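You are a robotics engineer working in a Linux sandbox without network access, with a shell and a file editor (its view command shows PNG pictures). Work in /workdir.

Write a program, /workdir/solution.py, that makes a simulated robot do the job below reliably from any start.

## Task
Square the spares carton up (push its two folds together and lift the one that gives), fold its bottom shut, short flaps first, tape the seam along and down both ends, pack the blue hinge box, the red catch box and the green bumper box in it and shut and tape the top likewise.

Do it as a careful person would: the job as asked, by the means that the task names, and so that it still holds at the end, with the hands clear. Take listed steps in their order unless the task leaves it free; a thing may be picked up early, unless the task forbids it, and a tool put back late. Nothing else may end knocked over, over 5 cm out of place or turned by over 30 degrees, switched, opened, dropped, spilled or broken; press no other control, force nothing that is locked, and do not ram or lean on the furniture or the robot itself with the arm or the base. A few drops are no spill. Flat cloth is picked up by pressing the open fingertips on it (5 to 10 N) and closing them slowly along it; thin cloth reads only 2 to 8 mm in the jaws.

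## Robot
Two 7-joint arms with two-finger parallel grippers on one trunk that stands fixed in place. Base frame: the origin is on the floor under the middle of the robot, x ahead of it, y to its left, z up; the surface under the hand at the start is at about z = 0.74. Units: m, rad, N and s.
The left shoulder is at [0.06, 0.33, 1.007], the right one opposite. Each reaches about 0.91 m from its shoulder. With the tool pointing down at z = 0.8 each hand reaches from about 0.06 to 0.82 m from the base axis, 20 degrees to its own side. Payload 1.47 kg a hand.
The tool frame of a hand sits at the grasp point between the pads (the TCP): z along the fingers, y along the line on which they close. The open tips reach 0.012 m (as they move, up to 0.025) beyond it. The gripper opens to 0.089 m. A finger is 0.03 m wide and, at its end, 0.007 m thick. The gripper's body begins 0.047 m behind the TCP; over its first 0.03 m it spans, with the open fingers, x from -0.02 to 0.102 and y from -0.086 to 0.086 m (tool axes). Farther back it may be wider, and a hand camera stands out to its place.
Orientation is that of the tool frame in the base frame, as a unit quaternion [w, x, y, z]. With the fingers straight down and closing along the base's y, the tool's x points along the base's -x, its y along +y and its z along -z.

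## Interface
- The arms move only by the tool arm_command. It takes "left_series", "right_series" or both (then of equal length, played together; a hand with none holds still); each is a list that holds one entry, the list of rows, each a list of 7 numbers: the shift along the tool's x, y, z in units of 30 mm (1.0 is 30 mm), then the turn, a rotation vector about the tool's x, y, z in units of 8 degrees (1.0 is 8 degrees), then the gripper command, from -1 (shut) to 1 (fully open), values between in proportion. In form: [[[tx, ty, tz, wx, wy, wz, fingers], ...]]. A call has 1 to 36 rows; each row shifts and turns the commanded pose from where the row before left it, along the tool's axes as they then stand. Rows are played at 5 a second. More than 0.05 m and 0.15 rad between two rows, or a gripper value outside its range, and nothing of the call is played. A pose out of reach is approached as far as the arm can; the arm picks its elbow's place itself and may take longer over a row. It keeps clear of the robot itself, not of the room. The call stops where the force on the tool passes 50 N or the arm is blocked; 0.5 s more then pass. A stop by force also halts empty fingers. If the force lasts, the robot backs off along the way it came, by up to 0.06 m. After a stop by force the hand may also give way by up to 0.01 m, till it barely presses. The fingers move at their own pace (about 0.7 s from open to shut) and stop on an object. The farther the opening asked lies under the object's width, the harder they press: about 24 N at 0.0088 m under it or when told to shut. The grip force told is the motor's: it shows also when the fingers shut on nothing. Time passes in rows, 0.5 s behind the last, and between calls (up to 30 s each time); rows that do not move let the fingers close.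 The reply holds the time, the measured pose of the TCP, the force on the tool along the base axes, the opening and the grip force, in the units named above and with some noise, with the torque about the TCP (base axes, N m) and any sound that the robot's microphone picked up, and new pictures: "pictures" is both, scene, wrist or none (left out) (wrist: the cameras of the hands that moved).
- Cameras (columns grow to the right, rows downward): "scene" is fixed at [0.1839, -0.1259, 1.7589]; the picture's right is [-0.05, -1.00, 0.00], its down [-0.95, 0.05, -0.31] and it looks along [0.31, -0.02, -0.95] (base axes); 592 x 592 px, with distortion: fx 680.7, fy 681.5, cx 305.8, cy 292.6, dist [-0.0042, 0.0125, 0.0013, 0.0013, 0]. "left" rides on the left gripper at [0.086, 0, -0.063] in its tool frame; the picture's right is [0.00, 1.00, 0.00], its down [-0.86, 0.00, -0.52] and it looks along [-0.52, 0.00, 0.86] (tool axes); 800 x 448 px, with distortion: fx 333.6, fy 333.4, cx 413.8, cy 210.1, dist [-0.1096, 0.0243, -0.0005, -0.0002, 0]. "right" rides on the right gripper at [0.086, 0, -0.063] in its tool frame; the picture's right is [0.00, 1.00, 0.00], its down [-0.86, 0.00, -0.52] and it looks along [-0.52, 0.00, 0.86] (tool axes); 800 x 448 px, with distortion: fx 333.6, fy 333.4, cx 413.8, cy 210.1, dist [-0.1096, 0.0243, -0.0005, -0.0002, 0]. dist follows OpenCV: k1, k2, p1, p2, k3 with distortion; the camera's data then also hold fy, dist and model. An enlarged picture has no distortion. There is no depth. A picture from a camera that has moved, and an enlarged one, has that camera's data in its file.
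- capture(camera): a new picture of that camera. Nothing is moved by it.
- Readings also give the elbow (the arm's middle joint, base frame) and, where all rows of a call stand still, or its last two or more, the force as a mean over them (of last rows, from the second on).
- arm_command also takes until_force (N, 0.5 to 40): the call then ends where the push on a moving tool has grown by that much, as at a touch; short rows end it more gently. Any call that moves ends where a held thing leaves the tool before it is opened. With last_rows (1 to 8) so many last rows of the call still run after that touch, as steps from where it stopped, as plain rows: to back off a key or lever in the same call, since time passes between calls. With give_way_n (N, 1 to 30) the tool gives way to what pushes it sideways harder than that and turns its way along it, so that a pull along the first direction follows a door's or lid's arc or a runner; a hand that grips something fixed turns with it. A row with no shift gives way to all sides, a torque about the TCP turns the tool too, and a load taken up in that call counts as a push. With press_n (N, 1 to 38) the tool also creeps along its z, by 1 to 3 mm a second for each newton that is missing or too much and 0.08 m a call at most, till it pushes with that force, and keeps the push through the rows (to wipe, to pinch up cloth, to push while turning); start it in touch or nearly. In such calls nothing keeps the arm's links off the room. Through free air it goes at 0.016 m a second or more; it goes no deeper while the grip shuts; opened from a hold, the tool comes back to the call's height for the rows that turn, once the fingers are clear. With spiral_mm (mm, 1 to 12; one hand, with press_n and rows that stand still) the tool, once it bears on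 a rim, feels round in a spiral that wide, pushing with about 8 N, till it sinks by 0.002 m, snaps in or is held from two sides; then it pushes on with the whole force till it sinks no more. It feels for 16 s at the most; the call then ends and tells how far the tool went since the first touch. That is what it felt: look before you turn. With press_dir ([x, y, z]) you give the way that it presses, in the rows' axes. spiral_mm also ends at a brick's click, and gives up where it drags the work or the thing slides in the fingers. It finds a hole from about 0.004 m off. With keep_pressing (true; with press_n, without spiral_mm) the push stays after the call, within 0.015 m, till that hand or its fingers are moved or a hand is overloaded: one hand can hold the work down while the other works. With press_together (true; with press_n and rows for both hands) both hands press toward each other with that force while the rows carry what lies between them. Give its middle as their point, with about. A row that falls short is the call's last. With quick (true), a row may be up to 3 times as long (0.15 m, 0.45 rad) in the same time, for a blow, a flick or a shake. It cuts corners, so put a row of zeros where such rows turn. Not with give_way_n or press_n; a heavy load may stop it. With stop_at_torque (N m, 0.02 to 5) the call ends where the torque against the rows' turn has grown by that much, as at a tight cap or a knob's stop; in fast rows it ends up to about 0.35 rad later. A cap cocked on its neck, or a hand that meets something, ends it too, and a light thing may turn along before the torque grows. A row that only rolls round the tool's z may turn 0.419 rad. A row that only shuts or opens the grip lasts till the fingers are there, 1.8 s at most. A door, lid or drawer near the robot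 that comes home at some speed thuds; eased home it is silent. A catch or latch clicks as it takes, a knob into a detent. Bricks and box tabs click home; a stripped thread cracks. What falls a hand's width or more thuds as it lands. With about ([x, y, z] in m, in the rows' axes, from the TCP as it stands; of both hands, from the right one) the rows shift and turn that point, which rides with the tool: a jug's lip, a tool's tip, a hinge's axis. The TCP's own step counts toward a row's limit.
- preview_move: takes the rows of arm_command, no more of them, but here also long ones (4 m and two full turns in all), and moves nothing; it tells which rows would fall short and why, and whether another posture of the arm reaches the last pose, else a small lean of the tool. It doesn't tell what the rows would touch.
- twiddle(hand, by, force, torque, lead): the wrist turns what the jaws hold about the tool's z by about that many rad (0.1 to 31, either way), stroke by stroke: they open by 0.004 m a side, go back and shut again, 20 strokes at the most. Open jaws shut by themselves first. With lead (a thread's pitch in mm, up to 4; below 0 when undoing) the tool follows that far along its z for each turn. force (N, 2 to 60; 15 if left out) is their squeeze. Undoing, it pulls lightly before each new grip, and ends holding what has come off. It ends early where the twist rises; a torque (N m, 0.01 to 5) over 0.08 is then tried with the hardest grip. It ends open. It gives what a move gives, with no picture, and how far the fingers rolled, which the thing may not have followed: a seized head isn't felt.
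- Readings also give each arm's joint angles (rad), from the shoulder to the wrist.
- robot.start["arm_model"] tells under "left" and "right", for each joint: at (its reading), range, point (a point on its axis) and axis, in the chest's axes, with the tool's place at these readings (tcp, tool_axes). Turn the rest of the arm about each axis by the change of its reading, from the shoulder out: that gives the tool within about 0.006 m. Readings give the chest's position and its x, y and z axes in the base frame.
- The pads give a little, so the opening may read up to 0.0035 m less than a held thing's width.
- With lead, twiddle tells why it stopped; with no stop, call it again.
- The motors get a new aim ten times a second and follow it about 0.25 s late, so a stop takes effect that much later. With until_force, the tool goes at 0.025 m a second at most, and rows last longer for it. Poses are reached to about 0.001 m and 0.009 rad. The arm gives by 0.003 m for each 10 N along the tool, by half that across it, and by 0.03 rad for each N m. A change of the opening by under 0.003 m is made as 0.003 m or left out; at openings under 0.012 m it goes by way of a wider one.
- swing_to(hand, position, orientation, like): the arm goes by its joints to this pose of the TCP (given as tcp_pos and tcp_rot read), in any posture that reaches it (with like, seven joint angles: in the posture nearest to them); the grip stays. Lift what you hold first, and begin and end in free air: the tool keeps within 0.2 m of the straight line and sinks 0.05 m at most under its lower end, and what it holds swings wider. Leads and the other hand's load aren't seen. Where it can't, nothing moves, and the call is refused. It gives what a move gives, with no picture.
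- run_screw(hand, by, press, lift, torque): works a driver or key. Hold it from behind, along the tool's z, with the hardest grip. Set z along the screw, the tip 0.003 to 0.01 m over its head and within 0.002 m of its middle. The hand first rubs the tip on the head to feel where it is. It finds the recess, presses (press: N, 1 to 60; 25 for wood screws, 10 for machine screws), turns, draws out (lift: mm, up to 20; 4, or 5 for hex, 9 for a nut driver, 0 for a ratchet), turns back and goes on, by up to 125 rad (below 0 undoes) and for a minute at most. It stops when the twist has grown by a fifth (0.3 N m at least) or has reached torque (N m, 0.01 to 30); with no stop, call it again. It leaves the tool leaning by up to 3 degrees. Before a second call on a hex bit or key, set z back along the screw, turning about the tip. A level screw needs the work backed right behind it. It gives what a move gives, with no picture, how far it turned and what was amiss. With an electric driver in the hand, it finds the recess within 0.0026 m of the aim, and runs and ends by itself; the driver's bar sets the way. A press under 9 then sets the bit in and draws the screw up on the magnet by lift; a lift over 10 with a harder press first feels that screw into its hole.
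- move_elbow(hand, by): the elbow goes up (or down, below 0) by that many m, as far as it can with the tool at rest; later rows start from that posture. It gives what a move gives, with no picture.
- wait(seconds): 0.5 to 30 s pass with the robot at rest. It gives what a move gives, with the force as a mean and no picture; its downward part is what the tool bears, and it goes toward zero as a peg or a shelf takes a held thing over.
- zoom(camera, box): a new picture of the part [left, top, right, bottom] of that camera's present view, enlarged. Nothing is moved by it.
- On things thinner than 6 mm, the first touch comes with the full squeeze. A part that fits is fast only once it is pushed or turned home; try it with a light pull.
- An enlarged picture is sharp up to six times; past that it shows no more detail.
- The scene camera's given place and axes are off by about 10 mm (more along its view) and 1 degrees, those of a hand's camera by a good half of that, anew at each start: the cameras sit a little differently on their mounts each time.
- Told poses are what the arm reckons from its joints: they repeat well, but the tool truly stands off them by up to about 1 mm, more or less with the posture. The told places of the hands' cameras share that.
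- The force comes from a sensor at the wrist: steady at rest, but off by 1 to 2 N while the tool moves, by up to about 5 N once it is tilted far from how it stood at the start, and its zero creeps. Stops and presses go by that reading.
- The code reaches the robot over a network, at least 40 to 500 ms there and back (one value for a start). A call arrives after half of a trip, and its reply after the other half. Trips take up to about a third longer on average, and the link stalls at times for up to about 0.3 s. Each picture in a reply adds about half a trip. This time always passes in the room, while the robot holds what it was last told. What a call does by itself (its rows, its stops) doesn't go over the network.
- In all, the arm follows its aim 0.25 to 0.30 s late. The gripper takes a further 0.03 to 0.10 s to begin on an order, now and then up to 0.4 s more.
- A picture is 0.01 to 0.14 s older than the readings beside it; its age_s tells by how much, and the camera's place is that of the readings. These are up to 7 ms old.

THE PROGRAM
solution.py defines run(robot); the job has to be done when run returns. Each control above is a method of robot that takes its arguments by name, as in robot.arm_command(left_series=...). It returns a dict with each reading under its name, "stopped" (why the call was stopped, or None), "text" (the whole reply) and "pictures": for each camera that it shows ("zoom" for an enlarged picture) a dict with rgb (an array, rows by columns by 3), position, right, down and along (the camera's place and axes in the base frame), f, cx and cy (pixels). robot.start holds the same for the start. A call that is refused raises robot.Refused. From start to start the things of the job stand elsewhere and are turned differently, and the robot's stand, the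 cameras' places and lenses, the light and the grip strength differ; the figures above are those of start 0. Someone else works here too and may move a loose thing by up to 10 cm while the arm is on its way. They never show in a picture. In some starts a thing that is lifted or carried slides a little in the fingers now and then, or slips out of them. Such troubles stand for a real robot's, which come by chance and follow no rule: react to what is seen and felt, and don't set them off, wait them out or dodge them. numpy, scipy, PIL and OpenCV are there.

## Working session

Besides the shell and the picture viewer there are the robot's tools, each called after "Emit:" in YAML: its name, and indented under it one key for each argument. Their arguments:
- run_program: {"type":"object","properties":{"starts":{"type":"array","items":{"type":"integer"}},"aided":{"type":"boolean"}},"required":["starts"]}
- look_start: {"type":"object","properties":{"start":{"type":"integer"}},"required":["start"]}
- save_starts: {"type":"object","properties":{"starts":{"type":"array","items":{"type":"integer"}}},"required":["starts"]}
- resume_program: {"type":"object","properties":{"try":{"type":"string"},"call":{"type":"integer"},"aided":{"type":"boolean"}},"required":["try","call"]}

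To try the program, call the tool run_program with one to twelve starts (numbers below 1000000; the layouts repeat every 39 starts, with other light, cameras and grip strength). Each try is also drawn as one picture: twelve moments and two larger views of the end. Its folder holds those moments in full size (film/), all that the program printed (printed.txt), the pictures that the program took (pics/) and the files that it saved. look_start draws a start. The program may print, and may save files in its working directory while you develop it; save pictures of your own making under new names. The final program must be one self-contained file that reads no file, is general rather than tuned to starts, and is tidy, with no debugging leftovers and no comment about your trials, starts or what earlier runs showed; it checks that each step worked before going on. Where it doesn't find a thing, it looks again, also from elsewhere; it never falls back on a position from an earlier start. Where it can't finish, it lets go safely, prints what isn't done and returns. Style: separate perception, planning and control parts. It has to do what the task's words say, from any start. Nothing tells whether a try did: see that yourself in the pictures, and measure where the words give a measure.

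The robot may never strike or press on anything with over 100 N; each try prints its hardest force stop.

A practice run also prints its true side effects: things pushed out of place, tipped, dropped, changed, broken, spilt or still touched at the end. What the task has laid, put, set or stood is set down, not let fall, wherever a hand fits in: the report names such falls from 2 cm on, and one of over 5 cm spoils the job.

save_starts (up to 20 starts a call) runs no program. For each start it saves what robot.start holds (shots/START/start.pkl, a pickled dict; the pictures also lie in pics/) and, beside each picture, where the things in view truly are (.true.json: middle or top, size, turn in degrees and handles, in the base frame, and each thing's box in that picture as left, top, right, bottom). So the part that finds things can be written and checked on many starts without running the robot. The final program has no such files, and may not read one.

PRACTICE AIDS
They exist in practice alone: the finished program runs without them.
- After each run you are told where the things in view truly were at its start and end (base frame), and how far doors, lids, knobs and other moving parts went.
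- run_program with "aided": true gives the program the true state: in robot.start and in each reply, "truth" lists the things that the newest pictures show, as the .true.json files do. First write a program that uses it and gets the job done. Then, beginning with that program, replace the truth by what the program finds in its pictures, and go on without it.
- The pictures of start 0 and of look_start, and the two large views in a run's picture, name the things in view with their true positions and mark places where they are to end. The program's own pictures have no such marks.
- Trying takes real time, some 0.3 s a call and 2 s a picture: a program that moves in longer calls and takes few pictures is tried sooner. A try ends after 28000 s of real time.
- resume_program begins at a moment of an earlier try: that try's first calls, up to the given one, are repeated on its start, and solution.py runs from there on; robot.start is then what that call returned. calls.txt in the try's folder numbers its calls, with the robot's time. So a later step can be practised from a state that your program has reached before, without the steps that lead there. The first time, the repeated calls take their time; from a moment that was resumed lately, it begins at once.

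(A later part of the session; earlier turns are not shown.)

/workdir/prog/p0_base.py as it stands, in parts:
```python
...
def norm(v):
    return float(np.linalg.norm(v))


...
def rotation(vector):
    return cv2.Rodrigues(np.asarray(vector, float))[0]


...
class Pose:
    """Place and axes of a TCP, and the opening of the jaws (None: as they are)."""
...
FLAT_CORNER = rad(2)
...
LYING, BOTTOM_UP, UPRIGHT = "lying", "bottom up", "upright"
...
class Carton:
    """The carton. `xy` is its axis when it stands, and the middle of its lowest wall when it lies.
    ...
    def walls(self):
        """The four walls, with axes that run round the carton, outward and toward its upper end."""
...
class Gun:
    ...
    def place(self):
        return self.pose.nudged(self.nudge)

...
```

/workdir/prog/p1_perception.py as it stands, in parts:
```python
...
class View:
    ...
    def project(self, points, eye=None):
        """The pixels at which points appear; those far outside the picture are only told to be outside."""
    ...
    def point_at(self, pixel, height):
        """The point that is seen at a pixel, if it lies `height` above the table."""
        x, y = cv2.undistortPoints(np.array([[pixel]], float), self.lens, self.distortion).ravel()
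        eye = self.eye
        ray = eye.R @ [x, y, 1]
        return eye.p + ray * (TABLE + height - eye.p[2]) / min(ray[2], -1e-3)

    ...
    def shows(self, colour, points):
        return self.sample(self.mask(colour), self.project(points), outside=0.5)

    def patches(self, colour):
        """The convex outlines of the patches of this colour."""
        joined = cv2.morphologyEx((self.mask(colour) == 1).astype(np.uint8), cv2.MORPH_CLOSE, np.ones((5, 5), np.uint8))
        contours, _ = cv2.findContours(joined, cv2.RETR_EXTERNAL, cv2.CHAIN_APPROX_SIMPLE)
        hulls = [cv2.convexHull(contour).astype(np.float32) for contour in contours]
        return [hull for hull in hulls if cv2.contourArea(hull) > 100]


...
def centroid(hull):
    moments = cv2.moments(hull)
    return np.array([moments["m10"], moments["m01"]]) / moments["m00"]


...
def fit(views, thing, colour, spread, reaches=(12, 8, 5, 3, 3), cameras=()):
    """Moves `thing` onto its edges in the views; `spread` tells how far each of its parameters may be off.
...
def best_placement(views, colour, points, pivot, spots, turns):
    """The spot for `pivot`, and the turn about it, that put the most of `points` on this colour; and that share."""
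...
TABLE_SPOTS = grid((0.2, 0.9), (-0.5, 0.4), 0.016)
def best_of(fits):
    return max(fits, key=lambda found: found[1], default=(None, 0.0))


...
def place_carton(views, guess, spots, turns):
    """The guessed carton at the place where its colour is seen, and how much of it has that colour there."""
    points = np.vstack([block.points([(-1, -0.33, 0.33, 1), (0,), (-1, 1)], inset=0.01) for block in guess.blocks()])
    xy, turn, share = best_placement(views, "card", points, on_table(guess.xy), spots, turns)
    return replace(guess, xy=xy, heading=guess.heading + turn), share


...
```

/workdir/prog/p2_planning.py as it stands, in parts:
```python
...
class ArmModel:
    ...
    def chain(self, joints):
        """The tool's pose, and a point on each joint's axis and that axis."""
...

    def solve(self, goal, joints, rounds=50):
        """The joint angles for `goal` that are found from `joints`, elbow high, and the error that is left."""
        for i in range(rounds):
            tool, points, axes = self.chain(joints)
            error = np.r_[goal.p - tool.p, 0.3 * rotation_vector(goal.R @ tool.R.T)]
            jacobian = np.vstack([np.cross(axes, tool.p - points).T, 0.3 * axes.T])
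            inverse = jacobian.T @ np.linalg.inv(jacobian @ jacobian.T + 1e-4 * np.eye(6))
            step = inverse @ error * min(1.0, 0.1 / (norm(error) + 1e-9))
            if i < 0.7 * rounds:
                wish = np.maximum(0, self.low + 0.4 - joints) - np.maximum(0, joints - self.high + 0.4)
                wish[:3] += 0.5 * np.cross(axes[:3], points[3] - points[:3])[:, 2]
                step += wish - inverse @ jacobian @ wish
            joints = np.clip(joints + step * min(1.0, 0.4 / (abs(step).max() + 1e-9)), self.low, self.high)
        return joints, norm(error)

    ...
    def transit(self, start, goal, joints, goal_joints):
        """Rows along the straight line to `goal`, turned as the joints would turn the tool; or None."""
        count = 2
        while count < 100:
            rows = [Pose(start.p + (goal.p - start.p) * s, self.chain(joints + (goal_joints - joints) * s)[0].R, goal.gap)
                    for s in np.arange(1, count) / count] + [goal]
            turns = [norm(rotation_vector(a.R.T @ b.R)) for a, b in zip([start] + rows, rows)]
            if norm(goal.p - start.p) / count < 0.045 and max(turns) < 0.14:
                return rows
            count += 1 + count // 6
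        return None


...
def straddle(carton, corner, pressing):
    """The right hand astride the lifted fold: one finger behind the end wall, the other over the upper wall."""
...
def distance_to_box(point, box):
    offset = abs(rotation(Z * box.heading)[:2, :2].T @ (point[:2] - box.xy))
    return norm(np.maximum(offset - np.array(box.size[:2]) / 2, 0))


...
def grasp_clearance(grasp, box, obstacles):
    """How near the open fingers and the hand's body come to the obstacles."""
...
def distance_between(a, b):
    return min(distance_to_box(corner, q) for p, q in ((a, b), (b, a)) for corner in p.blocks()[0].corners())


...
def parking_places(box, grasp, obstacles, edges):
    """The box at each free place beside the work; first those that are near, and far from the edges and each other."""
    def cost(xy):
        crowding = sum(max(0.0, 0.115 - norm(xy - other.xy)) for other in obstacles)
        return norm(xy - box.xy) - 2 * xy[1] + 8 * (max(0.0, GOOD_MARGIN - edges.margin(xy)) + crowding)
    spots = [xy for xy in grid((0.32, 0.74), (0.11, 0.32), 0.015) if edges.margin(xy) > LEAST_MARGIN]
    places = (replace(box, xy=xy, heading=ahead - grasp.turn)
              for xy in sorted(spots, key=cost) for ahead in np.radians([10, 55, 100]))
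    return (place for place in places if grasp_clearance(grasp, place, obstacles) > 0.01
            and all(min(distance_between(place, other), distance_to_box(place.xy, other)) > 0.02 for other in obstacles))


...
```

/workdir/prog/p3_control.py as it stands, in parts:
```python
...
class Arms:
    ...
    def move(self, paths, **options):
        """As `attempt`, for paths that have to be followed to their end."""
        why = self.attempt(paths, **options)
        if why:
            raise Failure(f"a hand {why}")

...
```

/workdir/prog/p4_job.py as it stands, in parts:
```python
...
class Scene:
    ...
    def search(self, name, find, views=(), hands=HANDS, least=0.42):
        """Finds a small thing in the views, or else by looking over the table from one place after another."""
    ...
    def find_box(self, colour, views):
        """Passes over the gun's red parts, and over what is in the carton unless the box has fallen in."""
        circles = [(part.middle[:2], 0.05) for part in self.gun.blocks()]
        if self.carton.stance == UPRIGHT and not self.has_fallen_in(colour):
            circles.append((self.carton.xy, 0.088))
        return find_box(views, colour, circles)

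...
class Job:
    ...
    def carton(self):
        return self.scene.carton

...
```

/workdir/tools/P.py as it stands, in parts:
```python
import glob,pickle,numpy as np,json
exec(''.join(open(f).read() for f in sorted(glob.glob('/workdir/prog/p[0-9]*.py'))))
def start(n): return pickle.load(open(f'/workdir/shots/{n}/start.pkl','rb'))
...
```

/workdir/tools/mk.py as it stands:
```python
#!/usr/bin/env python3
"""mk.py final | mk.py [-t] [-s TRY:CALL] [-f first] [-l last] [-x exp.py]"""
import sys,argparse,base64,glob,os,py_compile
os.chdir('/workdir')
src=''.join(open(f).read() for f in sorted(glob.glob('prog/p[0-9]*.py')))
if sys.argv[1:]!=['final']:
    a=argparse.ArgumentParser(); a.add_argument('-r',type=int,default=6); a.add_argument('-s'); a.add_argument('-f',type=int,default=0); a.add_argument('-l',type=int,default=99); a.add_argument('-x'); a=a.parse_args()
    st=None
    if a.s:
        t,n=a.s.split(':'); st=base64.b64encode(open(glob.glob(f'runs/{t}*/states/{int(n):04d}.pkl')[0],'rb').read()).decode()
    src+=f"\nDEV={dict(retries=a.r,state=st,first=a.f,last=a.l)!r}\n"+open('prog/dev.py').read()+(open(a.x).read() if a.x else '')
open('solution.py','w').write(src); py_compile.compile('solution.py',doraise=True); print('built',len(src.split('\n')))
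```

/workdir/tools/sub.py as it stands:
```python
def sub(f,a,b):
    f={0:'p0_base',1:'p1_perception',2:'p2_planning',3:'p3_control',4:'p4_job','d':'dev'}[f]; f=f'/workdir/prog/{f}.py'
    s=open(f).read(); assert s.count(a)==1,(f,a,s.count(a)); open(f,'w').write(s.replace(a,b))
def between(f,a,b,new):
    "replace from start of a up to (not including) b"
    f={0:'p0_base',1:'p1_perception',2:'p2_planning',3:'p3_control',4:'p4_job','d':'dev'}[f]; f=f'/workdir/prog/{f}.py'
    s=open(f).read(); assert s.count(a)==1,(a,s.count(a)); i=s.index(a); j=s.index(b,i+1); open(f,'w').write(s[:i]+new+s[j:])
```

```bash
cd /workdir; cat prog/p1_perception.py
```

```text
# ======================================================================================
# Perception: pictures
# ======================================================================================

# A colour's hue, how far that may stray, and its least strength, in the plane of
# log(red / green) and log(blue / green) that has the table's grey as its origin.
TINTS = {"card": (rad(-62), rad(19), 0.18), "red": (rad(-14), rad(24), 0.45),
         "blue": (rad(146), rad(32), 0.33), "green": (rad(-152), rad(32), 0.28)}


@dataclass
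class Camera:
    """What is learnt about a hand's camera: how it sees grey, and how it truly sits on its mount."""
    grey: np.ndarray = None
    mount: np.ndarray = field(default_factory=lambda: np.zeros(6))


class View:
    """One picture from a hand's camera, taken with the TCP at `tool`."""

    def __init__(self, picture, camera, tool):
        self.picture, self.camera, self.tool = picture, camera, tool
        self.told = Pose(np.array(picture["position"]),
                         np.column_stack([picture["right"], picture["down"], picture["along"]]))
        self.lens = np.array([[picture["f"], 0, picture["cx"]], [0, picture["fy"], picture["cy"]], [0, 0, 1]])
        self.distortion = np.array(picture["dist"])
        red, green, blue = cv2.split(np.log(cv2.GaussianBlur(picture["rgb"].astype(np.float32), (0, 0), 0.8) + 8))
        self.image = cv2.merge([red - green, blue - green, green])
        self.clear = self._beside_fingers()
        if camera.grey is None:
            camera.grey = self._table_grey()
        self.image[..., :2] -= camera.grey
        self._masks = {}

    def _beside_fingers(self):
        """1 where the hand's own fingers are not in the way."""
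        clear = np.ones(self.image.shape[:2], np.float32)
        inner, tip = self.tool.gap / 2, tip_reach(self.tool.gap)
        for side in (-1, 1):
            corners = np.array([(x * FINGER_HALF_WIDTH, side * (inner + y), z) for x in (-1, 1)
                                for y, z in ((0, tip), (0.008, tip), (0, -0.04), (0.03, -0.04))])
            pixels = self.project(self.tool.apply(corners))
            cv2.fillConvexPoly(clear, cv2.convexHull(pixels.astype(np.int32)), 0)
        clear[-25:] = 0
        size = 25 if self.camera.mount.any() else 65
        return cv2.erode(clear, cv2.getStructuringElement(cv2.MORPH_ELLIPSE, (size, size)))

    def _table_grey(self):
        ground = np.array([on_table(xy) for xy in grid((0.36, 0.74), (-0.6, 0.34), 0.01)])
        pixels = self.project(ground)
        tints = self.sample(self.image, pixels[self.sample(self.clear, pixels) == 1])[:, :2]
        return np.median(tints[np.linalg.norm(tints - [0, -0.06], axis=1) < 0.2], axis=0)

    @property
    def eye(self):
        return self.told.nudged(self.camera.mount)

    def project(self, points, eye=None):
        """The pixels at which points appear; those far outside the picture are only told to be outside."""
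        eye = eye or self.eye
        local = (points - eye.p) @ eye.R
        x, y = np.moveaxis(np.clip(local[..., :2] / np.maximum(local[..., 2:], 1e-3), -1.6, 1.6), -1, 0)
        k1, k2, p1, p2, k3 = self.distortion
        r = x * x + y * y
        scale = 1 + r * (k1 + r * (k2 + r * k3))
        bent = np.stack([x * scale + 2 * p1 * x * y + p2 * (r + 2 * x * x),
                         y * scale + 2 * p2 * x * y + p1 * (r + 2 * y * y)], -1)
        return bent * np.diag(self.lens)[:2] + self.lens[:2, 2]

    def point_at(self, pixel, height):
        """The point that is seen at a pixel, if it lies `height` above the table."""
        x, y = cv2.undistortPoints(np.array([[pixel]], float), self.lens, self.distortion).ravel()
        eye = self.eye
        ray = eye.R @ [x, y, 1]
        return eye.p + ray * (TABLE + height - eye.p[2]) / min(ray[2], -1e-3)

    @staticmethod
    def sample(image, pixels, outside=0.0):
        columns, rows = np.moveaxis(pixels, -1, 0)
        layers = [map_coordinates(layer, [rows, columns], order=1, cval=outside) for layer in cv2.split(image)]
        return layers[0] if len(layers) == 1 else np.stack(layers, -1)

    def mask(self, colour):
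        """1 where the picture has this colour, 0 where it has not, 0.5 where a finger hides it."""
        if colour not in self._masks:
            hue, stray, least = TINTS[colour]
            a, b = cv2.split(cv2.GaussianBlur(self.image, (0, 0), 0.8))[:2]
            has = (abs(wrap(np.arctan2(b, a) - hue)) < stray) & (np.hypot(a, b) > least)
            self._masks[colour] = np.where(self.clear > 0, has, 0.5).astype(np.float32)
        return self._masks[colour]

    def shows(self, colour, points):
        return self.sample(self.mask(colour), self.project(points), outside=0.5)

    def patches(self, colour):
        """The convex outlines of the patches of this colour."""
        joined = cv2.morphologyEx((self.mask(colour) == 1).astype(np.uint8), cv2.MORPH_CLOSE, np.ones((5, 5), np.uint8))
        contours, _ = cv2.findContours(joined, cv2.RETR_EXTERNAL, cv2.CHAIN_APPROX_SIMPLE)
        hulls = [cv2.convexHull(contour).astype(np.float32) for contour in contours]
        return [hull for hull in hulls if cv2.contourArea(hull) > 100]


def grid(xs, ys, step):
    return np.array(list(itertools.product(np.arange(xs[0], xs[1] + 1e-9, step), np.arange(ys[0], ys[1] + 1e-9, step))))


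def centroid(hull):
    moments = cv2.moments(hull)
    return np.array([moments["m10"], moments["m01"]]) / moments["m00"]


# ======================================================================================
# Perception: fitting a shape to the edges in pictures
# ======================================================================================

EDGE_STEP = 0.005
CLEAR_EDGE = 0.05  # the change of colour from pixel to pixel that counts as an edge


@lru_cache(None)
def edges_of(half):
    """Points on a block's edges in its own axes, the way each edge runs, and the two faces that meet there."""
    if half[2] == 0:
        angles = np.arange(0, 2 * pi, 0.5 * EDGE_STEP / half[0])
        return [(level(a) * half[0], level(a + pi / 2), np.zeros(3)) for a in angles]
    return [(faces * half + run * place, run, faces)
            for run, length in zip(np.eye(3), half) if length > CARD / 2
            for faces in np.array(list(itertools.product((-1, 0, 1), repeat=3))) if np.all(abs(faces) == 1 - run)
            for place in np.linspace(-length, length, 4 + int(2 * length / EDGE_STEP))[1:-1]]


def hidden(points, owners, blocks, eye):
    """Which points a block other than their own hides from `eye`."""
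    behind = np.zeros(len(points), bool)
    for i, block in enumerate(blocks):
        if block.half[2] > 0:
            start, way = (points - block.middle) @ block.axes, (eye - points) @ block.axes + 1e-9
            crossings = (np.array([-1, 1])[:, None, None] * (block.half + 0.0004) - start) / way
            enter, leave = crossings.min(0).max(1), crossings.max(0).min(1)
            behind |= (enter < leave) & (leave > 0) & (owners != i)
    return behind


class Contour:
    """The points on the blocks' edges that stand out against what lies behind them in a view."""

    def __init__(self, view, blocks, only=None):
        self.view = view
        eye, parts = view.eye.p, []
        for i in range(len(blocks)) if only is None else only:
            local, run, faces = edge_table(tuple(blocks[i].half))
            facing = (faces * ((eye - blocks[i].middle) @ blocks[i].axes) > blocks[i].half) & (faces != 0)
            keep = (facing.sum(1) == 1) | ~faces.any(1)
            parts.append((np.full(keep.sum(), i), local[keep], run[keep]))
        self.owners, self.local, run = map(np.concatenate, zip(*parts))
        points = self.points(blocks)
        pixels = view.project(points)
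        along = view.project(self.points(blocks, run * 0.001)) - pixels
        outward = view.project(self.points(blocks, self.local * 0.02)) - pixels
        normals = along[:, ::-1] * [1, -1] / (np.linalg.norm(along, axis=1, keepdims=True) + 1e-9)
        normals *= np.sign((normals * outward).sum(1, keepdims=True))
        keep = (view.sample(view.clear, pixels) == 1) & ~hidden(points, self.owners, blocks, eye)
        self.owners, self.local, self.pixels, self.normals = (a[keep] for a in (self.owners, self.local, pixels, normals))

    def points(self, blocks, shift=0.0):
        middles, axes = np.array([b.middle for b in blocks]), np.array([b.axes for b in blocks])
        return middles[self.owners] + np.einsum("nij,nj->ni", axes[self.owners], self.local + shift)

    def search(self, colour, reach):
        """For each point, how far out the likeliest edge within `reach` pixels lies, and how clear it is (0 to 1)."""
        steps = np.arange(-reach - 2, reach + 3)
        pixels = self.pixels[:, None] + self.normals[:, None] * steps[:, None]
        profile = self.view.sample(self.view.image, pixels, outside=np.nan)
        slope = np.nan_to_num(profile[:, 2:] - profile[:, :-2]) / 2
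        strength = np.maximum(-slope[..., :2] @ level(TINTS[colour][0])[:2], 0)
        # Card also stands out against card, by its shade; the other things are darker than the table.
        strength += 0.6 * (abs(slope[..., 2]) if colour == "card" else np.maximum(slope[..., 2], 0))
        before, here, after = strength[:, :-2], strength[:, 1:-1], strength[:, 2:]
        clearness = np.minimum(here / CLEAR_EDGE, 1) * ((here >= before) & (here > after))
        best = np.arange(len(here)), (clearness * here ** 0.3 / (1 + (steps[2:-2] / reach) ** 2)).argmax(1)
        between = (after - before)[best] / (2 * np.maximum(2 * here - before - after, 1e-6)[best])
        return steps[2:-2][best[1]] + np.clip(between, -0.5, 0.5), clearness[best]

    def support(self, colour):
        """For each point, how well the picture bears it out (0 to 1)."""
        offsets, clearness = self.search(colour, 3)
        return clearness ** 2 * np.exp(-(offsets / 2.0) ** 2)


@lru_cache(None)
def edge_table(half):
    return [np.array(column) for column in zip(*edges_of(half))]


def fit(views, thing, colour, spread, reaches=(12, 8, 5, 3, 3), cameras=()):
    """Moves `thing` onto its edges in the views; `spread` tells how far each of its parameters may be off.

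    The mounts of the given cameras are corrected along with it.
    Returns the thing, and the share of its contour that the views bear out.
    """
    count = len(spread)
    start = np.concatenate([thing.parameters()] + [np.zeros(6) for _ in cameras])
    spread = np.concatenate([spread] + [MOUNT_SPREAD for _ in cameras])
    values = np.concatenate([thing.parameters()] + [camera.mount for camera in cameras])

    def blocks_at(v):
        for i, camera in enumerate(cameras):
            camera.mount = v[count + 6 * i:count + 6 * i + 6]
        return thing.with_parameters(v[:count]).blocks()

    def shifts(v):
        blocks = blocks_at(v)
        return np.concatenate([((c.view.project(c.points(blocks)) - c.pixels) * c.normals).sum(1) for c in contours])

    for reach in reaches:
        contours = [Contour(view, blocks_at(values)) for view in views]
        offsets, clearness = map(np.concatenate, zip(*(contour.search(colour, reach) for contour in contours)))
        jacobian = np.column_stack([shifts(values + step) for step in np.diag(spread * 0.001)]) / 0.001
        step = np.zeros(len(values))
        for _ in range(8):
            weights = 0.1 * clearness ** 2 / (1 + ((offsets - jacobian @ step) / (0.3 * reach)) ** 2) ** 2
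            step = np.linalg.solve(jacobian.T @ (jacobian * weights[:, None]) + np.eye(len(values)),
                                   jacobian.T @ (weights * offsets) - (values - start) / spread)
        values = values + step * spread
    support = np.concatenate([Contour(view, blocks_at(values)).support(colour) for view in views])
    return thing.with_parameters(values[:count]), support.sum() / max(len(support), 30)


MOUNT_SPREAD = np.array([0.008, 0.008, 0.02, 0.014, 0.014, 0.014])


def best_placement(views, colour, points, pivot, spots, turns):
    """The spot for `pivot`, and the turn about it, that put the most of `points` on this colour; and that share."""
    shifts = np.c_[spots - pivot[:2], np.zeros(len(spots))][:, None]
    shares = np.array([np.mean([view.shows(colour, pivot + (points - pivot) @ rotation(Z * turn).T + shifts).mean(1)
                                for view in views], axis=0) for turn in turns])
    best = np.argwhere(shares == shares.max())
    turn, spot = best[len(best) // 2]
    return spots[spot], turns[turn], shares.max()


# ======================================================================================
# Perception: the things
# ======================================================================================

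SURE, CERTAIN = 0.55, 0.68  # a fit that the views bear out this well is trusted; no better one is sought
TABLE_SPOTS = grid((0.2, 0.9), (-0.5, 0.4), 0.016)


def best_of(fits):
    return max(fits, key=lambda found: found[1], default=(None, 0.0))


def table_reach(views, outward, distances, span):
    """The first of the distances toward `outward` at which an edge runs along most of the span; else the last."""
    points = on_table([0, 0]) + np.outer(distances, outward)[:, None] + np.outer(span, abs(np.cross(Z, outward)))
    changes = []
    for view in views:
        inner, outer = (view.project(points + outward * shift) for shift in (-0.005, 0.005))
        bare = (view.shows("card", points - outward * 0.008) == 0) & (view.sample(view.clear, outer) == 1)
        change = np.linalg.norm(view.sample(view.image, outer) - view.sample(view.image, inner), axis=-1)
        changes.append(np.where(bare, change, np.nan))
    rows = [row[~np.isnan(row)] for row in np.hstack(changes)]
    strengths = np.array([np.percentile(row, 35) if len(row) > 15 else 0.0 for row in rows])
    return distances[np.argmax(np.r_[strengths[:-1] > np.clip(0.6 * strengths.max(), 0.035, 0.07), True])]


def find_table_edges(views):
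    return TableEdges(-table_reach(views, -X, np.arange(-0.38, -0.22, 0.004), np.arange(-0.4, 0.27, 0.01)),
                      table_reach(views, Y, np.arange(0.24, 0.45, 0.004), np.arange(0.38, 0.8, 0.01)))


def place_carton(views, guess, spots, turns):
    """The guessed carton at the place where its colour is seen, and how much of it has that colour there."""
    points = np.vstack([block.points([(-1, -0.33, 0.33, 1), (0,), (-1, 1)], inset=0.01) for block in guess.blocks()])
    xy, turn, share = best_placement(views, "card", points, on_table(guess.xy), spots, turns)
    return replace(guess, xy=xy, heading=guess.heading + turn), share


def spot_flat_carton(views):
    """Roughly where the flat carton lies, but not which way round."""
    return place_carton(views, Carton(LYING, np.zeros(2), 0.0, FLAT_CORNER), TABLE_SPOTS, np.radians(np.arange(0, 180, 6)))


def find_flat_carton(views, cameras):
    """The flat carton, whose slots tell which way round it lies. The cameras are calibrated on it."""
    found, _ = spot_flat_carton(views)
    turned = replace(found, xy=2 * found.middle[:2] - found.xy, heading=found.heading - pi)

    def calibrate(carton):
        return fit(views, carton, "card", np.r_[0.02, 0.02, 0.2, np.full(9, 0.002)], (30, 20, 14, 9, 6, 4, 3, 3), cameras)
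    return calibrate(best_of(map(calibrate, (found, turned)))[0])


def fit_carton(views, guess, reaches=(12, 8, 5, 3, 3)):
    """The carton as it is near the guess, its upper flaps at whatever angles they have."""
    lying = guess.stance == LYING
    spread = np.r_[0.02, 0.02, 0.2, 0.2 if lying else 0.06, np.full(4, 0.03 if lying else 0.15), np.full(4, 0.03)]
    carton, _ = fit(views, guess, "card", spread, reaches)
    for i in () if lying else (0, 2, 1, 3):
        carton = max((carton.with_flap(i, angle) for angle in np.radians(np.arange(-72, 106, 3))),
                     key=lambda trial: flap_support(views, trial, i) - 8 * abs(trial.flaps[i] - guess.flaps[i]))
    return fit(views, carton, "card", spread, (5, 3, 3))


def flap_support(views, carton, i):
    blocks = carton.blocks()
    face = blocks[4 + i].points([np.linspace(-1, 1, 7), (0,), (0, 1)], inset=0.004)
    return sum((Contour(view, blocks, [4 + i]).support("card") - 0.4).sum() - 4 * (view.shows("card", face) == 0).sum()
               for view in views)


def find_carton(views, guesses):
    """The carton, which should be like the first guess but may be like another, and may have moved."""
    first = guesses[0]
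    if first.stance == LYING:
        guesses = guesses + [replace(first, corner=rad(corner)) for corner in (2, 25, 45, 65, 85)]
    else:
        guesses = guesses + [first.with_flap(0, rad(50)).with_flap(2, rad(50))]
    found = fit_carton(views, first)
    for guess in guesses + [None, None]:
        if found[1] > CERTAIN:
            break
        if guess:
            guess, _ = place_carton(views, guess, guess.xy + grid((-0.27, 0.27), (-0.27, 0.27), 0.015),
                                    np.radians(np.arange(-42, 43, 7)))
        found = best_of([found, fit_carton(views, guess or found[0], (30, 20, 14, 9, 6, 4, 3))])
    return found


def tape_contrast(view, points, aside):
    """By how much the picture is more orange on both sides of the points than farther out; 0 where they are hidden."""
    contrasts = []
    for way in (-aside, aside):
        near, far = (view.project(points + way * offset) for offset in (0.01, 0.042))
        redder, bluer, _ = (view.sample(view.image, near) - view.sample(view.image, far)).T
        shown = (view.sample(view.clear, near) == 1) & (view.sample(view.clear, far) == 1)
        contrasts.append(shown * (redder + 0.5 * np.maximum(-bluer, 0)))
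    return np.min(contrasts, axis=0)


def find_tape(views, carton):
    """For the seam and for each end wall below it, the length that does not show tape on both its sides."""
    step = 0.002
    stretches = [(Z, carton.top + np.outer(np.arange(-0.09, 0.091, step), carton.along))]
    stretches += [(outward, carton.top + outward * (LENGTH / 2 + CARD) - np.outer(np.arange(0.008, 0.041, step), Z))
                  for outward in (-carton.along, carton.along)]
    contrasts = [np.max([tape_contrast(view, points, carton.across) * (unit(view.eye.p - points[0]) @ outward > 0.25)
                         for view in views], axis=0) for outward, points in stretches]
    return [step * np.sum(contrast < 0.2) for contrast in contrasts]


def overlap(view, hull, box):
    """The share of a patch that lies within the box's outline, and the share of the outline that it fills."""
    outline = cv2.convexHull(view.project(box.blocks()[0].corners()).astype(np.float32))
    common, _ = cv2.intersectConvexConvex(hull, outline)
    return common / cv2.contourArea(hull), common / cv2.contourArea(outline)


def fit_box(view, guess):
    return fit([view], guess, guess.colour, np.array([0.01, 0.01, 0.3]), (20, 12, 8, 5, 3, 3))


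def fit_box_to_patch(view, hull, colour, size):
    """The box that a patch belongs to; from above, its label leaves only a band of its colour."""
    middle = view.point_at(centroid(hull), size[2] / 2)[:2]
    guesses = [Box(colour, middle + level(heading + pi / 2)[:2] * size[1] * aside, heading, size)
               for heading in np.radians(np.arange(0, 180, 12)) for aside in (-0.28, 0.0, 0.28)]
    fits = []
    for guess in sorted(guesses, key=lambda guess: -np.prod(overlap(view, hull, guess)))[:6]:
        box, support = fit_box(view, guess)
        within, filled = overlap(view, hull, box)
        fits.append((box, support * within * min(1.0, 0.4 + filled) * (1.0 if size == BOX_SIZES[colour] else 0.7)))
    return best_of(fits)


def find_box(views, colour, passed_over):
    """The box of this colour on the table, whichever face it lies on, outside some circles (middle, radius)."""
    length, width, height = BOX_SIZES[colour]
    patches = [(view, hull, view.point_at(centroid(hull), height / 2)[:2]) for view in views for hull in view.patches(colour)]
    return best_of(fit_box_to_patch(view, hull, colour, size) for view, hull, xy in patches
                   if 0.15 < xy[0] < 1.05 and -0.8 < xy[1] < 0.55
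                   and all(norm(xy - middle) > radius for middle, radius in passed_over)
                   for size in ((length, width, height), (length, height, width), (width, height, length)))


def find_box_again(view, box):
    """The box as it lies now, if that is about where it did; glare may wash out a part of its colour."""
    seen, support = fit_box(view, box)
    return seen, support if seen.is_at(box, 0.008, rad(10)) else 0.0


def shows_inside(views, carton, colour):
    """Whether a box of this colour is seen inside the open carton; its label leaves only a band of the colour."""
    step = 0.003
    spots = grid((step - LENGTH / 2, LENGTH / 2), (step - WIDTH / 2, WIDTH / 2), step)
    points = on_table(carton.xy, 0.04) + spots @ [carton.along, carton.across]
    counts = [((view.shows(colour, points) == 1) & ~hidden(points, -1, carton.walls(), view.eye.p)).sum() for view in views]
    return max(counts) * step ** 2 > 0.04 * BOX_SIZES[colour][0] * BOX_SIZES[colour][1]


def stance_likeness(view, gun):
    """How well the top of the gun's roll suits its stance (0 to 1): there one sees the core, the tape or the plate."""
    hub = gun.place.apply(GUN_CORE.middle * [1, 0.5, 0]) + np.outer([-0.015, 0.0, 0.015], level(gun.heading))
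    if gun.stance in ON_EDGE:
        return 0.8 * view.shows("card", hub + Z * 0.0525).mean()
    return 1.0 if gun.stance == RIGHT_WAY_UP else 1 - view.shows("red", hub + Z * 0.028).mean()


def find_gun(views):
    """The gun on the table, however it lies. Each red patch is tried as the part that marks a stance."""
    handle = GUN_BARE_HANDLE.points([np.linspace(-1, 1, 10), (0,), (0,)], inset=0.004)
    marks = {RIGHT_WAY_UP: GUN_CORE.middle + [level(a) * 0.03 for a in np.arange(0, 2 * pi, pi / 5)],
             UPSIDE_DOWN: GUN_CORE_RIM.points([np.linspace(-1, 1, 5), (-1, 1), (0,)]),
             **dict.fromkeys(ON_EDGE, GUN_BARE_HANDLE.points([np.linspace(-1, 1, 10), (-1, 1), (-1, 1)]))}
    fits = []
    for view, stance, half_turn in itertools.product(views, marks, (0, 180)):
        place = Gun.lying(np.zeros(2), 0.0, stance).place
        pivot, points = place.apply(marks[stance].mean(0)), place.apply(np.vstack([marks[stance], handle]))
        spots = np.array([view.point_at(centroid(hull), pivot[2] - TABLE)[:2] for hull in view.patches("red")])
        if len(spots):
            xy, turn, share = best_placement([view], "red", points, pivot, spots, np.radians(half_turn + np.arange(180)))
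            guess = Gun.lying(xy - (rotation(Z * turn) @ pivot)[:2], turn, stance)
            upward = abs(place.R[2]) > 0.9  # it may shift along the table and turn on it
            gun, support = fit([view], guess, "red", np.r_[np.where(upward, 1e-4, 0.01), np.where(upward, 0.1, 1e-4)],
                               (8, 5, 3, 3))
            fits.append((gun, support * share * stance_likeness(view, gun)))
    return best_of(fits)


def find_gun_hold(view, hold):
    """Where the hand is in the axes of the gun that it holds about as `hold` says."""
    spread = np.array([0.01, 0.002, 0.01, 0.03, 0.2, 0.03])
    guesses = [Pose(hold.p + X * slide, rotation(Y * rad(turn)) @ hold.R) for slide in (0, -0.015, 0.015) for turn in (0, -6)]
    gun, support = best_of(fit([view], Gun(view.tool.then(guess.inverse())), "red", spread, (40, 25, 15, 8, 5, 3, 3))
                           for guess in guesses)
    gun = gun.with_parameters(gun.nudge * [1, 0, 1, 0, 1, 0])  # it can only slide and turn in the plane of the jaws
    return gun.place.inverse().then(view.tool), support
```

```bash
cd /workdir; cat > tools/lint.py <<'E'
import ast,re,glob,collections
src=''.join(open(f).read() for f in sorted(glob.glob('/workdir/prog/p[0-9]*.py'))); t=ast.parse(src)
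loads=collections.Counter(n.id for n in ast.walk(t) if isinstance(n,ast.Name) and isinstance(n.ctx,ast.Load))
attrs=collections.Counter(n.attr for n in ast.walk(t) if isinstance(n,ast.Attribute) and isinstance(n.ctx,ast.Load))
for n in t.body:
    names=[]
    if isinstance(n,(ast.FunctionDef,ast.ClassDef)): names=[n.name]
    elif isinstance(n,ast.Assign): names=[x.id for x in ast.walk(n) if isinstance(x,ast.Name) and isinstance(x.ctx,ast.Store) and x.id.isupper()]
    elif isinstance(n,(ast.Import,ast.ImportFrom)): names=[a.asname or a.name for a in n.names]
    for x in names:
        if not loads[x] and x!='run': print('unused',x)
    if isinstance(n,ast.ClassDef):
        for m in n.body:
            if isinstance(m,ast.FunctionDef) and not m.name.startswith('__') and not attrs[m.name]: print('unused method',n.name,m.name)
for f in ast.walk(t):
    if isinstance(f,ast.FunctionDef):
        used={n.id for n in ast.walk(f) if isinstance(n,ast.Name) and isinstance(n.ctx,ast.Load)}
        for a in f.args.args+f.args.kwonlyargs:
            if a.arg not in used and a.arg!='self': print('unused arg',f.name,a.arg)
        for n in ast.walk(f):
            if isinstance(n,ast.Name) and isinstance(n.ctx,ast.Store) and n.id not in used and n.id!='_': print('unused local',f.name,n.id)
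        # defaults never overridden
        for a in f.args.args[len(f.args.args)-len(f.args.defaults):]:
            k=[x.arg for x in f.args.args if x.arg!='self'].index(a.arg)
            calls=[c for c in ast.walk(t) if isinstance(c,ast.Call) and (getattr(c.func,'id',None)==f.name or getattr(c.func,'attr',None)==f.name)]
            if calls and not any(len(c.args)>k or any(isinstance(x,ast.Starred) for x in c.args) or any(kw.arg in(a.arg,None) for kw in c.keywords) for c in calls): print('default never overridden',f.name,a.arg)
L=src.split('\n'); print(len(L),'lines; >120:',sum(len(l)>120 for l in L),'max',max(map(len,L)))
import sys
if sys.argv[1:]:
    for l in L:
        if len(l)>120: print(len(l),l.strip()[:150])
E
python3 tools/lint.py 1
```

```text
default never overridden project eye
default never overridden solve rounds
default never overridden persist tries
2243 lines; >120: 11 max 126
122 self.owners, self.local, self.pixels, self.normals = (a[keep] for a in (self.owners, self.local, pixels, normals))
123 return place_carton(views, Carton(LYING, np.zeros(2), 0.0, FLAT_CORNER), TABLE_SPOTS, np.radians(np.arange(0, 180, 6)))
122 return fit(views, carton, "card", np.r_[0.02, 0.02, 0.2, np.full(9, 0.002)], (30, 20, 14, 9, 6, 4, 3, 3), cameras)
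126 patches = [(view, hull, view.point_at(centroid(hull), height / 2)[:2]) for view in views for hull in view.patches(colour)]
124 counts = [((view.shows(colour, points) == 1) & ~hidden(points, -1, carton.walls(), view.eye.p)).sum() for view in views]
121 xy, turn, share = best_placement([view], "red", points, pivot, spots, np.radians(half_turn + np.arange(180)))
126 guesses = [Pose(hold.p + X * slide, rotation(Y * rad(turn)) @ hold.R) for slide in (0, -0.015, 0.015) for turn in (0, -6)]
122 rows = [Pose(start.p + (goal.p - start.p) * s, self.chain(joints + (goal_joints - joints) * s)[0].R, goal.gap)
121 and all(min(distance_between(place, other), distance_to_box(place.xy, other)) > 0.02 for other in obstacles))
124 box = self.search(f"{colour} box", lambda views: best_of([(box, support), self.find_box(colour, views)]), views)
122 arms.move({"right": [straddle(carton, corner, 0.003) for corner in np.radians([116, 124, 130, 135])]}, speed=0.04)
```

```bash
cd /workdir; python3 - <<'E'
exec(open('/workdir/tools/sub.py').read())
sub(1,'''    def project(self, points, eye=None):
        """The pixels at which points appear; those far outside the picture are only told to be outside."""
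        eye = eye or self.eye
''','''    def project(self, points):
        """The pixels at which points appear; those far outside the picture are only told to be outside."""
        eye = self.eye
''')
sub(1,'''        self.owners, self.local, self.pixels, self.normals = (a[keep] for a in (self.owners, self.local, pixels, normals))
''','''        self.owners, self.local = self.owners[keep], self.local[keep]
        self.pixels, self.normals = pixels[keep], normals[keep]
''')
sub(1,'''    return place_carton(views, Carton(LYING, np.zeros(2), 0.0, FLAT_CORNER), TABLE_SPOTS, np.radians(np.arange(0, 180, 6)))
''','''    flat = Carton(LYING, np.zeros(2), 0.0, FLAT_CORNER)
    return place_carton(views, flat, TABLE_SPOTS, np.radians(np.arange(0, 180, 6)))
''')
sub(1,'''
    def calibrate(carton):
        return fit(views, carton, "card", np.r_[0.02, 0.02, 0.2, np.full(9, 0.002)], (30, 20, 14, 9, 6, 4, 3, 3), cameras)
''','''    spread = np.r_[0.02, 0.02, 0.2, np.full(9, 0.002)]

    def calibrate(carton):
        return fit(views, carton, "card", spread, (30, 20, 14, 9, 6, 4, 3, 3), cameras)
''')
sub(1,'''    patches = [(view, hull, view.point_at(centroid(hull), height / 2)[:2]) for view in views for hull in view.patches(colour)]
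''','''    patches = [(view, hull, view.point_at(centroid(hull), height / 2)[:2])
               for view in views for hull in view.patches(colour)]
''')
sub(1,'''    counts = [((view.shows(colour, points) == 1) & ~hidden(points, -1, carton.walls(), view.eye.p)).sum() for view in views]
    return max(counts) * step ** 2''','''    count = max(((view.shows(colour, points) == 1) & ~hidden(points, -1, carton.walls(), view.eye.p)).sum()
                for view in views)
    return count * step ** 2''')
sub(1,'''            xy, turn, share = best_placement([view], "red", points, pivot, spots, np.radians(half_turn + np.arange(180)))
''','''            turns = np.radians(half_turn + np.arange(180))
            xy, turn, share = best_placement([view], "red", points, pivot, spots, turns)
''')
sub(1,'''    guesses = [Pose(hold.p + X * slide, rotation(Y * rad(turn)) @ hold.R) for slide in (0, -0.015, 0.015) for turn in (0, -6)]
''','''    guesses = [Pose(hold.p + X * slide, rotation(Y * rad(turn)) @ hold.R)
               for slide in (0, -0.015, 0.015) for turn in (0, -6)]
''')
sub(1,'''MOUNT_SPREAD = np.array([0.008, 0.008, 0.02, 0.014, 0.014, 0.014])


''','')
sub(1,'''CLEAR_EDGE = 0.05  # the change of colour from pixel to pixel that counts as an edge
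''','''CLEAR_EDGE = 0.05  # the change of colour from pixel to pixel that counts as an edge
MOUNT_SPREAD = np.array([0.008, 0.008, 0.02, 0.014, 0.014, 0.014])  # how far a camera may be off its told pose
''')
sub(1,'''@lru_cache(None)
def edge_table(half):
    return [np.array(column) for column in zip(*edges_of(half))]


''','')
sub(1,'''@lru_cache(None)
def edges_of(half):''','''def edges_of(half):''')
sub(1,'''def hidden(points, owners, blocks, eye):''','''@lru_cache(None)
def edge_table(half):
    return [np.array(column) for column in zip(*edges_of(half))]


def hidden(points, owners, blocks, eye):''')
sub(2,'''            rows = [Pose(start.p + (goal.p - start.p) * s, self.chain(joints + (goal_joints - joints) * s)[0].R, goal.gap)
                    for s in np.arange(1, count) / count] + [goal]
''','''            rows = [Pose(start.p + shift * s, self.chain(joints + (goal_joints - joints) * s)[0].R, goal.gap)
                    for s in np.arange(1, count) / count] + [goal]
''')
sub(2,'''        count = 2
        while count < 100:''','''        count, shift = 2, goal.p - start.p
        while count < 100:''')
sub(2,"if norm(goal.p - start.p) / count < 0.045","if norm(shift) / count < 0.045")
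sub(2,'''    return (place for place in places if grasp_clearance(grasp, place, obstacles) > 0.01
            and all(min(distance_between(place, other), distance_to_box(place.xy, other)) > 0.02 for other in obstacles))
''','''    return (place for place in places if grasp_clearance(grasp, place, obstacles) > 0.01 and all(
        min(distance_between(place, other), distance_to_box(place.xy, other)) > 0.02 for other in obstacles))
''')
sub(4,'''            box = self.search(f"{colour} box", lambda views: best_of([(box, support), self.find_box(colour, views)]), views)
''','''            near = box, support
            box = self.search(f"{colour} box", lambda views: best_of([near, self.find_box(colour, views)]), views)
''')
sub(4,'''        arms.move({"right": [straddle(carton, corner, 0.003) for corner in np.radians([116, 124, 130, 135])]}, speed=0.04)
''','''        arms.move({"right": [straddle(carton, corner, 0.003) for corner in np.radians([116, 124, 130, 135])]},
                  speed=0.04)
''')
sub(2,'''    def solve(self, goal, joints, rounds=50):
        """The joint angles for `goal` that are found from `joints`, elbow high, and the error that is left."""
''','''    def solve(self, goal, joints, rounds=50):
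        """The joint angles for `goal` that are found from `joints`, elbow high, and the error that is left."""
''')
E
python3 tools/lint.py 1; cp -r prog prog_ctx12a; python3 tools/mk.py
```

```text
default never overridden solve rounds
default never overridden persist tries
2249 lines; >120: 0 max 120
built 2425
```

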